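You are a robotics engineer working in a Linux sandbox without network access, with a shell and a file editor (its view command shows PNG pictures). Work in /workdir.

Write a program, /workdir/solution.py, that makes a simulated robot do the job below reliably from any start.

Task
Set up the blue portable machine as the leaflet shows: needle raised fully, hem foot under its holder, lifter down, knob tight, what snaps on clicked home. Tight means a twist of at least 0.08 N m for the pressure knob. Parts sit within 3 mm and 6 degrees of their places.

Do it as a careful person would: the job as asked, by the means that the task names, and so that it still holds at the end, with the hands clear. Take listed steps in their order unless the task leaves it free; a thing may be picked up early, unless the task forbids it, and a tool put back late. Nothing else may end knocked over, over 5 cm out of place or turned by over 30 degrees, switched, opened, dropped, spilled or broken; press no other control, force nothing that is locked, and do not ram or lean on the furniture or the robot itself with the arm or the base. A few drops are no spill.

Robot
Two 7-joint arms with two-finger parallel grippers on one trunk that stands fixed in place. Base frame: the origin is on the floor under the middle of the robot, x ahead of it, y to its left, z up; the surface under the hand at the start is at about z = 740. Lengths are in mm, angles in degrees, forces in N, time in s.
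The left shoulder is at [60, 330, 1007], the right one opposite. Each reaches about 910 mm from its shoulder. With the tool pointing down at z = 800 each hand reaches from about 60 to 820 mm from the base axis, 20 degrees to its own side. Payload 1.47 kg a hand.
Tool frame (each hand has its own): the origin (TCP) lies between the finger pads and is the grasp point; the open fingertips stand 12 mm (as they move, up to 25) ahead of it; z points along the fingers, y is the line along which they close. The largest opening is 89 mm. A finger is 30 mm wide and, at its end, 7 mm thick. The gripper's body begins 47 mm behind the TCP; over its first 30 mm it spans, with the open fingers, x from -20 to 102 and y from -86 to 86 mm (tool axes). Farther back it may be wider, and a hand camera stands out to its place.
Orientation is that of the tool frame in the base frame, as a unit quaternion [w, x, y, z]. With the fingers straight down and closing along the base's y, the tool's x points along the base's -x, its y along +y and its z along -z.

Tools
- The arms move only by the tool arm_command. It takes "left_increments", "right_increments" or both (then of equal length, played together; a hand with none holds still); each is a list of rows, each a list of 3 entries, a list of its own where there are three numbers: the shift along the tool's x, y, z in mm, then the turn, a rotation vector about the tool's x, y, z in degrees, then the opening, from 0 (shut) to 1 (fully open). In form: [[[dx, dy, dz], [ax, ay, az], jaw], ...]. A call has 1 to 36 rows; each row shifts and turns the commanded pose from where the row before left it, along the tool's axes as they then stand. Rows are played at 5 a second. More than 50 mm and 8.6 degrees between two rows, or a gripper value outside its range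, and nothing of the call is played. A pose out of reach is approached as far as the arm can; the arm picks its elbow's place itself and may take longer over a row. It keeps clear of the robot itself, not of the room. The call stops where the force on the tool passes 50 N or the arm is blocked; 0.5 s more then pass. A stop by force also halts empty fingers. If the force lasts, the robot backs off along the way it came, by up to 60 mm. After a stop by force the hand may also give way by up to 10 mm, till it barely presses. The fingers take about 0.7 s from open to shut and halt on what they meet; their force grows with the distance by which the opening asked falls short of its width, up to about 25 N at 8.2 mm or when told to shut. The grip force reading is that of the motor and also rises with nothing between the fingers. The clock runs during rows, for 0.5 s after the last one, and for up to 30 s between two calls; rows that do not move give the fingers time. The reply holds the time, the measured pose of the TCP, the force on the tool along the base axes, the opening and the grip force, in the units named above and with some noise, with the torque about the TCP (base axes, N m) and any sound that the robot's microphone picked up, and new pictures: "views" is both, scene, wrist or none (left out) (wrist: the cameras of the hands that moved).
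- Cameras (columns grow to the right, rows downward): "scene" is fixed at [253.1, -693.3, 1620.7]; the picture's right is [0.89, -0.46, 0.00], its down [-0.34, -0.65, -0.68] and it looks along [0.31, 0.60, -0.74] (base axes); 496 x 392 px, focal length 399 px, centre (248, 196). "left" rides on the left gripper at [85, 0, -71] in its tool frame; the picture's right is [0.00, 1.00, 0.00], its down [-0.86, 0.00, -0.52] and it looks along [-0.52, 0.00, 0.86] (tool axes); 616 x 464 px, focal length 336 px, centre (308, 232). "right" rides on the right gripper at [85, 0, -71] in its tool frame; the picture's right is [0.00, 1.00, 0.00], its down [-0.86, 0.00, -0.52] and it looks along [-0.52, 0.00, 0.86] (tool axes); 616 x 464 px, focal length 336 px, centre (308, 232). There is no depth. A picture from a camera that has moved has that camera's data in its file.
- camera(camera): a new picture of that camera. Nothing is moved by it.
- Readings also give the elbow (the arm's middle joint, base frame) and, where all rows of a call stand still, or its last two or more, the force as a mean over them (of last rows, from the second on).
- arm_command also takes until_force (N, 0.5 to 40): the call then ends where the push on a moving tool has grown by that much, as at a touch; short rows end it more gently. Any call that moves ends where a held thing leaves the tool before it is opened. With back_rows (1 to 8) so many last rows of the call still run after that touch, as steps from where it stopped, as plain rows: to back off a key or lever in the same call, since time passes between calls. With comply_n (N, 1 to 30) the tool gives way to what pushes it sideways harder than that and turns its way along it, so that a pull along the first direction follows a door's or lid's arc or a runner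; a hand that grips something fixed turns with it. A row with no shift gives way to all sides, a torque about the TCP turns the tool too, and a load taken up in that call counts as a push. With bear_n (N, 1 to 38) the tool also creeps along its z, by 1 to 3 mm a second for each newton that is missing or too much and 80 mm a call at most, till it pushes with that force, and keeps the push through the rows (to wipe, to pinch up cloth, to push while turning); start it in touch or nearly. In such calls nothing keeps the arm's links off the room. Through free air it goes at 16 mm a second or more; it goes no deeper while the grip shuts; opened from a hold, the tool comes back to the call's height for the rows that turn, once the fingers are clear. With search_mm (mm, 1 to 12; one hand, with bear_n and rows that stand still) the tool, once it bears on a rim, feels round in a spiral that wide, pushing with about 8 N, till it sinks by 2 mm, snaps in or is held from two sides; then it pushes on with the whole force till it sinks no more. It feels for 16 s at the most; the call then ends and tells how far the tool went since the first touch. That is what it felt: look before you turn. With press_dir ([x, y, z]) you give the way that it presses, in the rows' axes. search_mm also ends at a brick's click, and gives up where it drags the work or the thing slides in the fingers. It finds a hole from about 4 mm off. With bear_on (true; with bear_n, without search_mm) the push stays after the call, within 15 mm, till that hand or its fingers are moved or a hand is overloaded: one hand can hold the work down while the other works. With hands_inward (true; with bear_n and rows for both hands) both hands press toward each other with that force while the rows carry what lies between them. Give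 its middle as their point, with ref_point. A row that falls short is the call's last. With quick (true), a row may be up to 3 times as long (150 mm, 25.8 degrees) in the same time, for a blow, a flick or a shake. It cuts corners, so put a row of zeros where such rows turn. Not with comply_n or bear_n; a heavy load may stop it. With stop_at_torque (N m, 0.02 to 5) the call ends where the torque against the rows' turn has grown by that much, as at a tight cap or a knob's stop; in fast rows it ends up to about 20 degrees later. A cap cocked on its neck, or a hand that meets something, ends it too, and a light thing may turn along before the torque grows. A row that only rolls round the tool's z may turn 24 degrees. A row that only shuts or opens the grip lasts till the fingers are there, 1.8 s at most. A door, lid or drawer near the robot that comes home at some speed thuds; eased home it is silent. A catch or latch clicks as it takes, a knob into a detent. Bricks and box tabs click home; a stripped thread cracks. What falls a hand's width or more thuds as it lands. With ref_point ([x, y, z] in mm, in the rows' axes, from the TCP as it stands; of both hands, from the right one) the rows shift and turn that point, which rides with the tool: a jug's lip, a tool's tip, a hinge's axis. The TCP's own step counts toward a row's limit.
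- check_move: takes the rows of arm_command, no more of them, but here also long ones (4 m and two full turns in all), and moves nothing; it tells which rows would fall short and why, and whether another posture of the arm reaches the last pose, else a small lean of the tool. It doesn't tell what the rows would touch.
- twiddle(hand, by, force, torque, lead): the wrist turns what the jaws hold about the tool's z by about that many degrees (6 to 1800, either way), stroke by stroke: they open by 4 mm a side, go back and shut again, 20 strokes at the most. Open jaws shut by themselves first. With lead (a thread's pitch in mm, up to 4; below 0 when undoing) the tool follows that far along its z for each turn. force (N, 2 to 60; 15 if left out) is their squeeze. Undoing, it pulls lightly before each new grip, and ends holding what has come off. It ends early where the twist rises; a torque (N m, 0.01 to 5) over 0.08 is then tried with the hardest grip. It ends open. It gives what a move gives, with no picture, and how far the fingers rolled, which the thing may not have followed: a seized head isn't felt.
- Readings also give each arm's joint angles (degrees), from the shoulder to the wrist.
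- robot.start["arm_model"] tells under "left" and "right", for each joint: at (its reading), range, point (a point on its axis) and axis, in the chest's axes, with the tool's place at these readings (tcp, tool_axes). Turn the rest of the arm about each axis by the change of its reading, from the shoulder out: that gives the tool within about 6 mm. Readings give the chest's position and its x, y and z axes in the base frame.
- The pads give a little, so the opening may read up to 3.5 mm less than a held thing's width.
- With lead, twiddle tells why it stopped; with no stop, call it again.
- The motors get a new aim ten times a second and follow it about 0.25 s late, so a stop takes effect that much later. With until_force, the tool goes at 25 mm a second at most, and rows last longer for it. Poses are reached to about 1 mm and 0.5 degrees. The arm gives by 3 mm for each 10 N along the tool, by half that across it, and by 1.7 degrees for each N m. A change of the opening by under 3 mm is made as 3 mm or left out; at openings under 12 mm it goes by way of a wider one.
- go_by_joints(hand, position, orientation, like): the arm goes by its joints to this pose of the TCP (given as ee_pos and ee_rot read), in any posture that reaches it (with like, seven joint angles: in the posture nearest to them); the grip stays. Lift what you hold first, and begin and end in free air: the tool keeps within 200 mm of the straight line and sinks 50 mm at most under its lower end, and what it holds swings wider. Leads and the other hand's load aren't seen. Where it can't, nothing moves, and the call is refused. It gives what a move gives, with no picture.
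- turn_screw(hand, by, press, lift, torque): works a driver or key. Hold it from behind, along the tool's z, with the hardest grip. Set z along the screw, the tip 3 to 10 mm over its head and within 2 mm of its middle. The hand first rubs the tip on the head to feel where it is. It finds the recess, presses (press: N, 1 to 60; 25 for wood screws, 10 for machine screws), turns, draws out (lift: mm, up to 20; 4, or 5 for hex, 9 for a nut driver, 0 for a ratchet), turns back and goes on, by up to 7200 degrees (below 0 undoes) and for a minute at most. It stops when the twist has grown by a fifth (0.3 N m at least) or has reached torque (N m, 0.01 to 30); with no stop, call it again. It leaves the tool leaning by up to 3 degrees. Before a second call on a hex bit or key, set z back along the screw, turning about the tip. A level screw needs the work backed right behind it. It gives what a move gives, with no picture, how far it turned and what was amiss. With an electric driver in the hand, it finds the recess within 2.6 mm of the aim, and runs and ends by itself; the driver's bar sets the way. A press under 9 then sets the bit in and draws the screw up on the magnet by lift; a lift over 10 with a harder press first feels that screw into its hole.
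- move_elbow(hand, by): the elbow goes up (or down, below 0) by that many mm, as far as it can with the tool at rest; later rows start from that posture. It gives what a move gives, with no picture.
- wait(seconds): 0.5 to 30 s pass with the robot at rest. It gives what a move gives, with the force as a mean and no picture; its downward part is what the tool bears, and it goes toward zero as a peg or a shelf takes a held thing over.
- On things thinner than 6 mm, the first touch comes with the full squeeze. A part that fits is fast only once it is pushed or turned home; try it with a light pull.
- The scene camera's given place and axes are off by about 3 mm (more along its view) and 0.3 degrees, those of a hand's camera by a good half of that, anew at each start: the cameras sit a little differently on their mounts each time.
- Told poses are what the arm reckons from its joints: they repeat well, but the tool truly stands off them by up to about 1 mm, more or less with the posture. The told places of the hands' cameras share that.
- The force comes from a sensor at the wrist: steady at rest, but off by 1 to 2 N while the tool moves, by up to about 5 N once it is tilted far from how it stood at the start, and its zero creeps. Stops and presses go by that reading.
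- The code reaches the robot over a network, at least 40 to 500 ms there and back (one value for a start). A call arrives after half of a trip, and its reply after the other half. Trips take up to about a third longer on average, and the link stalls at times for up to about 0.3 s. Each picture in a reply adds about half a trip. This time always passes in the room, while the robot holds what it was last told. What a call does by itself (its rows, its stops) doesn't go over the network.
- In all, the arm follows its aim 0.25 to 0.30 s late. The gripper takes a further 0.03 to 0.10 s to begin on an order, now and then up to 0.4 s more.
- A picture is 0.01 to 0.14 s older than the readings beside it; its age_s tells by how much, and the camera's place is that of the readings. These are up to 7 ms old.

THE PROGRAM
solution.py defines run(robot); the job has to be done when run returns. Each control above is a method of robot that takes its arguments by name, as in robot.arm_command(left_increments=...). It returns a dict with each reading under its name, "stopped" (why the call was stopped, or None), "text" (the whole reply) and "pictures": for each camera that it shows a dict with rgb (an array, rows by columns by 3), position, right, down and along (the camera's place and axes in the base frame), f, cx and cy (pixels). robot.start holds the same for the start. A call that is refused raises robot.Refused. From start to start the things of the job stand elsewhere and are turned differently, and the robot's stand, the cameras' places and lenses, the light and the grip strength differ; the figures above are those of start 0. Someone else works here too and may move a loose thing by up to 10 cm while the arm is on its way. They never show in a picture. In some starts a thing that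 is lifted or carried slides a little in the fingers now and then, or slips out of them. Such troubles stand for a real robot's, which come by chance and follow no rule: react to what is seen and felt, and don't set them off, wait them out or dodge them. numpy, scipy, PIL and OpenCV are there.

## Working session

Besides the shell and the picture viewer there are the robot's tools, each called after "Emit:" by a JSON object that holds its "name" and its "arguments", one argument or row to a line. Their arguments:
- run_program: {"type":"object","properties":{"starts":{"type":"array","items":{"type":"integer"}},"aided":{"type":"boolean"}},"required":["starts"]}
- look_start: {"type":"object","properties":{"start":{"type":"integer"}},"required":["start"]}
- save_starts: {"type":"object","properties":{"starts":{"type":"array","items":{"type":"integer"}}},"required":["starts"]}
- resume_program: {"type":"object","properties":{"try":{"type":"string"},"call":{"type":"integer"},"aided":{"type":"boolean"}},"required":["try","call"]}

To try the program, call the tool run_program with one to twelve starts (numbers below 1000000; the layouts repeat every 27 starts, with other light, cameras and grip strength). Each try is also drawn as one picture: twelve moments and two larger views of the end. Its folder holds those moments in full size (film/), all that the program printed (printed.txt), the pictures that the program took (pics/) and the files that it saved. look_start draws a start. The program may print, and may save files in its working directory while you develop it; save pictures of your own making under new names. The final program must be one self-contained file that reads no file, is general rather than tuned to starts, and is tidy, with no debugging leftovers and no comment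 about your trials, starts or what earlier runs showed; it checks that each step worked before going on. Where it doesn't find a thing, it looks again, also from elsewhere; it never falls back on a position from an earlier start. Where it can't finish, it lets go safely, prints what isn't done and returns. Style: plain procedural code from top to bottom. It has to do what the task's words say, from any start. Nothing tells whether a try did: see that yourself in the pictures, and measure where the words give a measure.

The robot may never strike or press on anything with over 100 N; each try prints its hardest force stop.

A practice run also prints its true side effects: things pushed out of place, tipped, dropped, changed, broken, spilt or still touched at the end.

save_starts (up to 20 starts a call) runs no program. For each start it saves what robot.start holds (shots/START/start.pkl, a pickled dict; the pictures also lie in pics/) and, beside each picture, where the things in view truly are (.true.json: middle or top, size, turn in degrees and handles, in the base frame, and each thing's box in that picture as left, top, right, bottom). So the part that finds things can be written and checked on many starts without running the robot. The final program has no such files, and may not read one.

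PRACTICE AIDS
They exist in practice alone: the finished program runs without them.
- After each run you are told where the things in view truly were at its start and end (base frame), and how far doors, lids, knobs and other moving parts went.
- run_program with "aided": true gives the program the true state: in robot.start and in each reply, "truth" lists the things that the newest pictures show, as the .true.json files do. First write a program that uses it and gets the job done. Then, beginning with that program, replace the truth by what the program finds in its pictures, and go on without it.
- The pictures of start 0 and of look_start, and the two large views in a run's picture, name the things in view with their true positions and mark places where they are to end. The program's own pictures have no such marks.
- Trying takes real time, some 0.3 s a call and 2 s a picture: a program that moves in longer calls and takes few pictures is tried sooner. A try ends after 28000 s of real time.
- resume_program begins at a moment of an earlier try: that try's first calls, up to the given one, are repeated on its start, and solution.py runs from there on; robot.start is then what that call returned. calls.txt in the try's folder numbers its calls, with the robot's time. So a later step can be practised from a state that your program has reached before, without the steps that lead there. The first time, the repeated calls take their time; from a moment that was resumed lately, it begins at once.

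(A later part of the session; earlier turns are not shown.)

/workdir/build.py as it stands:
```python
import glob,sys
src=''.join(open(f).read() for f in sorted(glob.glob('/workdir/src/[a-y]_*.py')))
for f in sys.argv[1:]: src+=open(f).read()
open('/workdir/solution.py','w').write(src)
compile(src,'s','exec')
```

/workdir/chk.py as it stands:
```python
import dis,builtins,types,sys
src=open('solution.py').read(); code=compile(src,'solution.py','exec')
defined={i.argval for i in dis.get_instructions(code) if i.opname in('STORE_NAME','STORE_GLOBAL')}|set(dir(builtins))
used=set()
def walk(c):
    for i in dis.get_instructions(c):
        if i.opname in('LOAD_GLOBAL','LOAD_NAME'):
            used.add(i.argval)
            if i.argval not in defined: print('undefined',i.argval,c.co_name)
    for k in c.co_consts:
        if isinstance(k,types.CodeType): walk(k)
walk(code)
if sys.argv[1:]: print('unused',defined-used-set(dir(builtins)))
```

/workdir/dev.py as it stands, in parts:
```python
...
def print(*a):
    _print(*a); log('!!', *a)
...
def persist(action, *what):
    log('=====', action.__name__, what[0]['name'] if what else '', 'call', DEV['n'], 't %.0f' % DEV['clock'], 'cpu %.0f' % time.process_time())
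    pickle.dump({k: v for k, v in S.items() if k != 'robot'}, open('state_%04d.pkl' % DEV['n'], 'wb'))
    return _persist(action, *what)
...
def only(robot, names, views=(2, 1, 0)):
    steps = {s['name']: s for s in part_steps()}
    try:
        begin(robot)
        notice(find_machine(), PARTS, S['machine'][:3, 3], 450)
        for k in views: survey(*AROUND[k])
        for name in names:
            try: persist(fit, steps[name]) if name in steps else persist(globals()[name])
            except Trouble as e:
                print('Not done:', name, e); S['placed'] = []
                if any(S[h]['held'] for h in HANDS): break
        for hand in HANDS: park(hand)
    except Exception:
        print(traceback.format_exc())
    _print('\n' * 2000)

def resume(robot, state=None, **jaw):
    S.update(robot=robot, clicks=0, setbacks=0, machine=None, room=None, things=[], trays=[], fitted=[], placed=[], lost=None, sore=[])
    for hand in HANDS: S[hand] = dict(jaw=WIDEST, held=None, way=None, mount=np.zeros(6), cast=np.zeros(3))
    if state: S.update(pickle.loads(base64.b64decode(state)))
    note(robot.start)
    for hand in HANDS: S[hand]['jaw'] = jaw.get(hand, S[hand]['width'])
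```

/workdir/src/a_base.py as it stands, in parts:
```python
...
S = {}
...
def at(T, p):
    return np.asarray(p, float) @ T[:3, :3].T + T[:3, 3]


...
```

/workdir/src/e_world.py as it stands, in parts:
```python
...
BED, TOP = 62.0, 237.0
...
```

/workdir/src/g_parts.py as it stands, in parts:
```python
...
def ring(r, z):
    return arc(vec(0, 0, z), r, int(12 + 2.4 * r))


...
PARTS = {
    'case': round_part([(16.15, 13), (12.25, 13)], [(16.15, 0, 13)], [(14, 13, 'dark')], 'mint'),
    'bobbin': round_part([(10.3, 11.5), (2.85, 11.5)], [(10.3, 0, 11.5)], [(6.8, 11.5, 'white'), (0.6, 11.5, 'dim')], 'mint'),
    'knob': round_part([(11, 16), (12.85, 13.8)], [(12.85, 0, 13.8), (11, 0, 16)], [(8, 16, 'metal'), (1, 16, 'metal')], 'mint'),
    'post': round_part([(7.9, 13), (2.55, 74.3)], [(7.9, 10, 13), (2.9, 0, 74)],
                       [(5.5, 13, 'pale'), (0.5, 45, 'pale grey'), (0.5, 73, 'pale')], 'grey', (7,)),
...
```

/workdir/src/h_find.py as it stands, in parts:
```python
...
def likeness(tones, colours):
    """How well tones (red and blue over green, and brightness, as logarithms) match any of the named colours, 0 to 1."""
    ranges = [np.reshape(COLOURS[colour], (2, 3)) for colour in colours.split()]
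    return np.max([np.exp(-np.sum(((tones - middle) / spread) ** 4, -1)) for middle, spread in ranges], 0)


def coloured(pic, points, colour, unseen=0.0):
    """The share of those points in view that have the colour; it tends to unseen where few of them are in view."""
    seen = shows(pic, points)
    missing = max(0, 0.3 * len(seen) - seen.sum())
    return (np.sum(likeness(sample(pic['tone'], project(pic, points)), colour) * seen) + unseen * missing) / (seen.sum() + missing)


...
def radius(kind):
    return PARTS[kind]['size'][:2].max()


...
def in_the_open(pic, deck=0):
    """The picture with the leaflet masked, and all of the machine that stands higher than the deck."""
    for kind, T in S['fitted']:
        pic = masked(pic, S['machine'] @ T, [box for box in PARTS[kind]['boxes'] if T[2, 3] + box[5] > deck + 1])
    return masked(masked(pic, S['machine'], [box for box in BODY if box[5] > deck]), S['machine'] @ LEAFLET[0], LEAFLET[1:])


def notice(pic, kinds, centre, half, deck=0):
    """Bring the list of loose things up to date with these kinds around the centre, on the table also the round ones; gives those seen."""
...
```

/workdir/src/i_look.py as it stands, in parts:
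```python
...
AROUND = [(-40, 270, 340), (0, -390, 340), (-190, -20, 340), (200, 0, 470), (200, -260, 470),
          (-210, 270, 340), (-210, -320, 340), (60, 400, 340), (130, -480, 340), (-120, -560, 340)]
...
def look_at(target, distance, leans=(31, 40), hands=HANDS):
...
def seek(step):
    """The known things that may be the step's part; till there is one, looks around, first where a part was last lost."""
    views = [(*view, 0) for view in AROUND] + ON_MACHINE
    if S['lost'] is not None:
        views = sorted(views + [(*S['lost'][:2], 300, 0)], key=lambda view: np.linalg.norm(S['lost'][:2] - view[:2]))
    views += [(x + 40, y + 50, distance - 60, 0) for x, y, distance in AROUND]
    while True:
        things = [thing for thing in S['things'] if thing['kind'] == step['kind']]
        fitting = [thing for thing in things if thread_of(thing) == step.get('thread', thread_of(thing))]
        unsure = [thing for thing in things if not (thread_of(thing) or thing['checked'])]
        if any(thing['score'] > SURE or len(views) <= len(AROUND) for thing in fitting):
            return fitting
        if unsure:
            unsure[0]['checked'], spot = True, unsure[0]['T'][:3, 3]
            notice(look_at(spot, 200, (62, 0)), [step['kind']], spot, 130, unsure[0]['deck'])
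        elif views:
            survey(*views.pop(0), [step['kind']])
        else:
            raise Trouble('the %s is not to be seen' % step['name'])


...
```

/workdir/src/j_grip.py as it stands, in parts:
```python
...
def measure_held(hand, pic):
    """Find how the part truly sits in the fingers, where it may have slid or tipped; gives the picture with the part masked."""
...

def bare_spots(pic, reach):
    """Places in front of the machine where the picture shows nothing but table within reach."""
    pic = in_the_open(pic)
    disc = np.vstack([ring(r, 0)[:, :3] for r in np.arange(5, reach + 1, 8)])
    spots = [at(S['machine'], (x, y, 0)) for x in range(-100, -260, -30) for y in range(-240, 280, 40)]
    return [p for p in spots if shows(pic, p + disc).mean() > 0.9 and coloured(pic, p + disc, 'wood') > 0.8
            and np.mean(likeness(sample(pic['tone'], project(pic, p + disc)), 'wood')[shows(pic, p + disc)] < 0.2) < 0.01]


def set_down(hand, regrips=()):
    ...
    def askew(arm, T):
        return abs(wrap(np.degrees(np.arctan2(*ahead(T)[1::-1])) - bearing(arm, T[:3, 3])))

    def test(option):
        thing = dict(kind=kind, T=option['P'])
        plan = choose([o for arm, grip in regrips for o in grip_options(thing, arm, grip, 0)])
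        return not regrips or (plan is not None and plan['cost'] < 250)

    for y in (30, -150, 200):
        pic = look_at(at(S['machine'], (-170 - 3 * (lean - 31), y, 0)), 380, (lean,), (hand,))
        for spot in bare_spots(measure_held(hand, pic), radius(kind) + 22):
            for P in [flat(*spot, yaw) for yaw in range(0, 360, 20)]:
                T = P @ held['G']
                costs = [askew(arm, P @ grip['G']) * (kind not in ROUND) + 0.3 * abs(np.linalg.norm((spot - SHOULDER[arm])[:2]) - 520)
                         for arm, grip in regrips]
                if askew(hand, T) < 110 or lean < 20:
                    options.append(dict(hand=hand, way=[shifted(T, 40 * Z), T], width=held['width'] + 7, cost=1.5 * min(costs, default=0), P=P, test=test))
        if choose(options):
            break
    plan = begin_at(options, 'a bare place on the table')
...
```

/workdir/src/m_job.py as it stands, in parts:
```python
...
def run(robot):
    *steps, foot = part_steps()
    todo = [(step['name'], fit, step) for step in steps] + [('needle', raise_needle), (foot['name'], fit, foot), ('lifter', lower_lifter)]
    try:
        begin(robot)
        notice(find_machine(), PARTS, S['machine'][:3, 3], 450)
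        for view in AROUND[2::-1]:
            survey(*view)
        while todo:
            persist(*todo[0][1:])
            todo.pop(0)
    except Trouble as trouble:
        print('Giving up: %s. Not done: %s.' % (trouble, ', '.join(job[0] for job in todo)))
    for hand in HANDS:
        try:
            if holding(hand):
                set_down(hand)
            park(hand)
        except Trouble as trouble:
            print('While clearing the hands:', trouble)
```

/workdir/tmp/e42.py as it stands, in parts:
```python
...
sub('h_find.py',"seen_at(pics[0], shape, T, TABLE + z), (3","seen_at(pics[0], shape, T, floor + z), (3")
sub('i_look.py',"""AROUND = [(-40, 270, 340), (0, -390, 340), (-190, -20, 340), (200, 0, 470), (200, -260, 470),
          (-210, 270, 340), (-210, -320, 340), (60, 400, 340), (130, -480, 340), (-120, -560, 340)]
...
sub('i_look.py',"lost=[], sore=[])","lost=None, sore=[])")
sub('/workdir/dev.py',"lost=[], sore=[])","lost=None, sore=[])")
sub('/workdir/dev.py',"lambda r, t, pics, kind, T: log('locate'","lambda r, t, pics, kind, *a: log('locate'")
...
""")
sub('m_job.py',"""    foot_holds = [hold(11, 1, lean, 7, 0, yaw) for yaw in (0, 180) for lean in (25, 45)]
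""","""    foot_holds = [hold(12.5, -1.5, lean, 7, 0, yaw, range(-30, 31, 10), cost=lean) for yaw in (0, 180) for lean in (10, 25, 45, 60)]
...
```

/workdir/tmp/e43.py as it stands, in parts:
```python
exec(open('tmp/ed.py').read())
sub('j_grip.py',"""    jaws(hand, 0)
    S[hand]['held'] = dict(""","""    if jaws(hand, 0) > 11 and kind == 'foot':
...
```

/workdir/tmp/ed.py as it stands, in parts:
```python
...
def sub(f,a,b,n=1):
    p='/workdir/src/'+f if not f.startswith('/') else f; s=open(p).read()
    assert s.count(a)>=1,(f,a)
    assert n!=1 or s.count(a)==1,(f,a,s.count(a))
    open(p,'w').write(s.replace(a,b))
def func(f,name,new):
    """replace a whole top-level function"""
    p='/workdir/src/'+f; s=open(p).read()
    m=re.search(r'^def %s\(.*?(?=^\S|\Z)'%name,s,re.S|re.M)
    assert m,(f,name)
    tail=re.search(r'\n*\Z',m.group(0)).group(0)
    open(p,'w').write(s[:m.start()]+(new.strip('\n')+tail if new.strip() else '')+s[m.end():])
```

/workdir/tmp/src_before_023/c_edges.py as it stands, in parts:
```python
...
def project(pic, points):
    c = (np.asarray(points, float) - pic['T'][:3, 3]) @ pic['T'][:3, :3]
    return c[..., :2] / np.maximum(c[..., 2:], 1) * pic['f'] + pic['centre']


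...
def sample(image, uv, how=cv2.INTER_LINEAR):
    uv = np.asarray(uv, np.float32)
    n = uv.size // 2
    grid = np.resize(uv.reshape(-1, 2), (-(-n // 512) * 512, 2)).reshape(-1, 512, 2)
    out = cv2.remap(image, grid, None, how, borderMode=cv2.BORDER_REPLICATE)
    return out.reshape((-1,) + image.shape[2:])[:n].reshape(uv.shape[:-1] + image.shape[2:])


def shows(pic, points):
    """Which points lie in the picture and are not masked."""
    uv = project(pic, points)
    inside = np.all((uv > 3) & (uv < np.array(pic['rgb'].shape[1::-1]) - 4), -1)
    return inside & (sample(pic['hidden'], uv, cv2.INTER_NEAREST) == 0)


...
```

View /workdir/tmp/o.png

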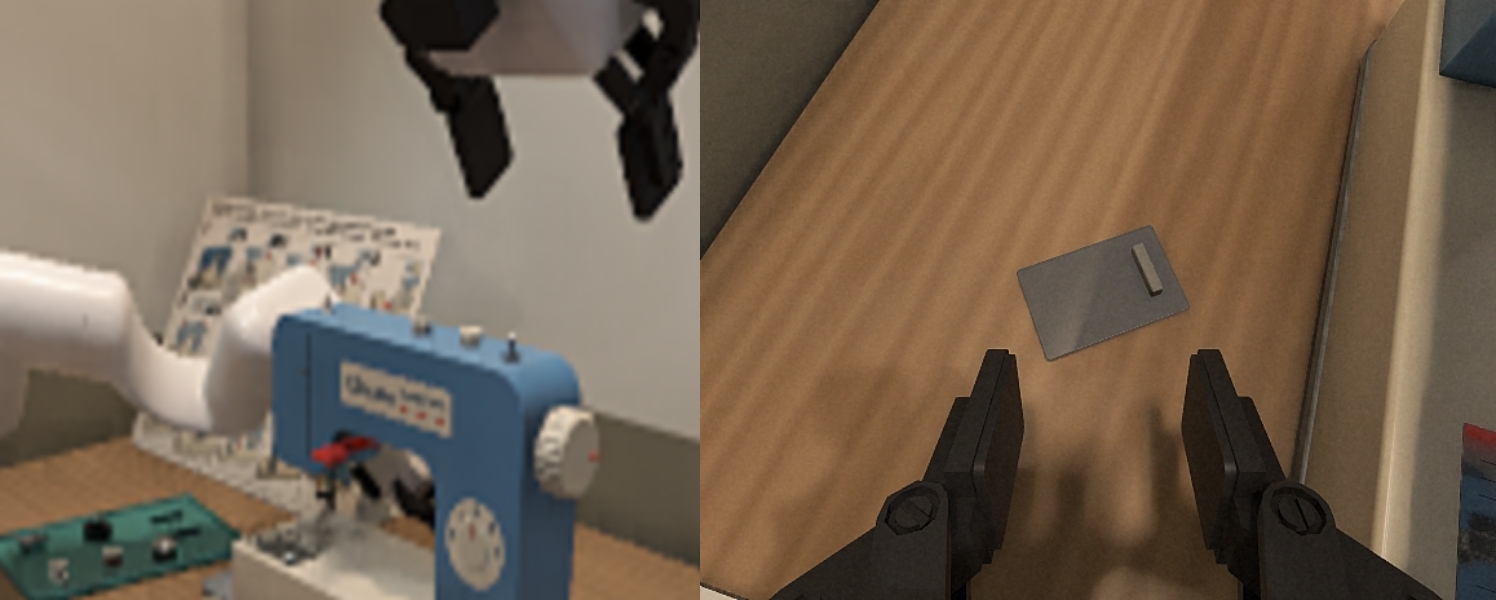

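```bash
cd /workdir && python3 - <<'E'
import sys; sys.path.insert(0,'tmp')
from ed import *
func('i_look.py','survey','''
def glance(target, distance, leans, kinds, reach, deck):
    """Note the loose things of these kinds within reach of a target; gives the picture, or None if there is no way to take it."""
    try:
        pic = look_at(target, distance, leans)
    except Trouble as trouble:
        print('A view is left out:', trouble)
        return None
    notice(pic, kinds, target, reach, deck)
    return pic


def survey(x, y, distance, deck=0, kinds=PARTS):
    """Look for loose things around a point of the machine's frame."""
    leans = (52, 60) if deck == BED else (40, 31, 48) if x > 150 else (31, 40)
    return glance(at(S['machine'], (x, y, deck)), distance, leans, kinds if deck else PARTS, 230, deck)
''')
sub('i_look.py','''            unsure[0]['checked'], spot = True, unsure[0]['T'][:3, 3]
            notice(look_at(spot, 200, (62, 0)), [step['kind']], spot, 130, unsure[0]['deck'])
''','''            unsure[0]['checked'] = True
            glance(unsure[0]['T'][:3, 3], 200, (62, 0), [step['kind']], 130, unsure[0]['deck'])
''')
sub('m_job.py','''        for view in AROUND[2::-1]:
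            survey(*view)
''','''        S['views'] = [survey(*view) for view in AROUND[2::-1]]
''')
sub('i_look.py',"lost=None, sore=[])","lost=None, sore=[], views=[])")
func('j_grip.py','bare_spots','''
def bare_spots(pics, reach):
    """Places in front of the machine where one of the pictures shows nothing but table within reach."""
    pics = [in_the_open(pic) for pic in pics if pic]
    disc = np.vstack([ring(r, 0)[:, :3] for r in np.arange(5, reach + 1, 8)])

    def bare(pic, points):
        seen, wood = shows(pic, points), likeness(sample(pic['tone'], project(pic, points)), 'wood')
        return seen.mean() > 0.9 and coloured(pic, points, 'wood') > 0.8 and np.mean(wood[seen] < 0.2) < 0.01

    spots = [at(S['machine'], (x, y, 0)) for x in range(-100, -260, -30) for y in range(-240, 280, 40)]
    return [p for p in spots if any(bare(pic, p + disc) for pic in pics)]
''')
sub('j_grip.py','''    for y in (30, -150, 200):
        pic = look_at(at(S['machine'], (-170 - 3 * (lean - 31), y, 0)), 380, (lean,), (hand,))
        for spot in bare_spots(measure_held(hand, pic), radius(kind) + 22):
''','''    def views():
        if not S['setbacks']:
            yield S['views']
        for y in (30, -150, 200):
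            yield [measure_held(hand, look_at(at(S['machine'], (-170 - 3 * (lean - 31), y, 0)), 380, (lean,), (hand,)))]

    for pics in views():
        for spot in bare_spots(pics, radius(kind) + 22):
''')
sub('/workdir/dev.py',"if k != 'robot'}","if k not in ('robot', 'views')}")
sub('/workdir/dev.py',"for k in views: survey(*AROUND[k])","S['views'] = [survey(*AROUND[k]) for k in views]")
E
sed -n '/^def notice/,/^def locate/p' src/h_find.py; python3 build.py dev.py; python3 chk.py
```

```text
def notice(pic, kinds, centre, half, deck=0):
    """Bring the list of loose things up to date with these kinds around the centre, on the table also the round ones; gives those seen."""
    pic, kinds, found, kept = in_the_open(pic, deck), sorted({*kinds, *([] if deck else ROUND)}), [], []
    seen = [(score, kind, T) for kind in kinds for score, T in candidates(pic, kind, centre, half, deck)]
    for score, kind, T in sorted(seen, key=lambda c: -c[0]):
        if score > 0.42 and all(apart(T, t['T']) > 0.7 * max(radius(kind), radius(t['kind'])) for t in found):
            found.append(dict(kind=kind, T=T, deck=deck, score=score, checked=False, **thread(pic, kind, T)))
    for old in S['things']:
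        same = [t for t in found if t['kind'] == old['kind'] and apart(t['T'], old['T']) < 12]
        for t in same:
            t.update(red=max(t['red'], old['red']), yellow=max(t['yellow'], old['yellow']), checked=old['checked'])
        near = np.linalg.norm(old['T'][:3, 3] - pic['T'][:3, 3]) < (260 if old['score'] > SURE else 480)
        near = near and old['deck'] == deck and np.abs(old['T'][:2, 3] - centre[:2]).max() < half
        gone = near and old['kind'] in kinds and shows(pic, at(old['T'], PARTS[old['kind']]['edges'][:, :3])).mean() > 0.8
        if not same and not gone:
            kept.append(old)
    S['things'] = found + kept
    for t in [] if deck else found:
        spot = vec(*t['T'][:2, 3], TABLE)
        if coloured(pic, spot + ring(radius(t['kind']) + 8, 0)[:, :3], 'wood') < 0.3 and all(np.linalg.norm(spot - p) > 30 for p in S['trays']):
            S['trays'].append(spot)
    return found


def seen_at(pic, shape, T, z):
    """The level pose at height z that looks like T in the picture."""
    top = on_level(pic, project(pic, at(T, shape['level'] * Z)), z + shape['level'])
    return flat(*top[:2], z, yaw_of(T))


def locate(pics, kind, T, deck):
```

```bash
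cd /workdir && ls && python3 build.py dev.py && python3 chk.py && wc -l solution.py src/*.py
```

```text
aik.py
aik_body.py
build.py
calib.py
chk.py
dev.py
dv.py
e1.py
e2.py
e3.py
fing.py
fitl.py
g4.py
geo.py
kin.py
lay.py
lg.py
lib0.py
mm.py
mont.py
mont2.py
mt.py
pics
pl.py
rs.py
runs
shots
sm.py
solution.py
src
start0
t1.py
tmp
x1.py
x10.py
x11.py
x12.py
x13.py
x2.py
x3.py
x4.py
x5.py
x6.py
x7.py
x8.py
x9.py
xlib.py
  2072 solution.py
    84 src/a_base.py
   143 src/b_arm.py
   104 src/c_edges.py
   331 src/d_move.py
    42 src/e_world.py
    71 src/f_camera.py
    65 src/g_parts.py
   213 src/h_find.py
   142 src/i_look.py
   231 src/j_grip.py
   315 src/k_place.py
    86 src/l_controls.py
   104 src/m_job.py
  4003 total
```

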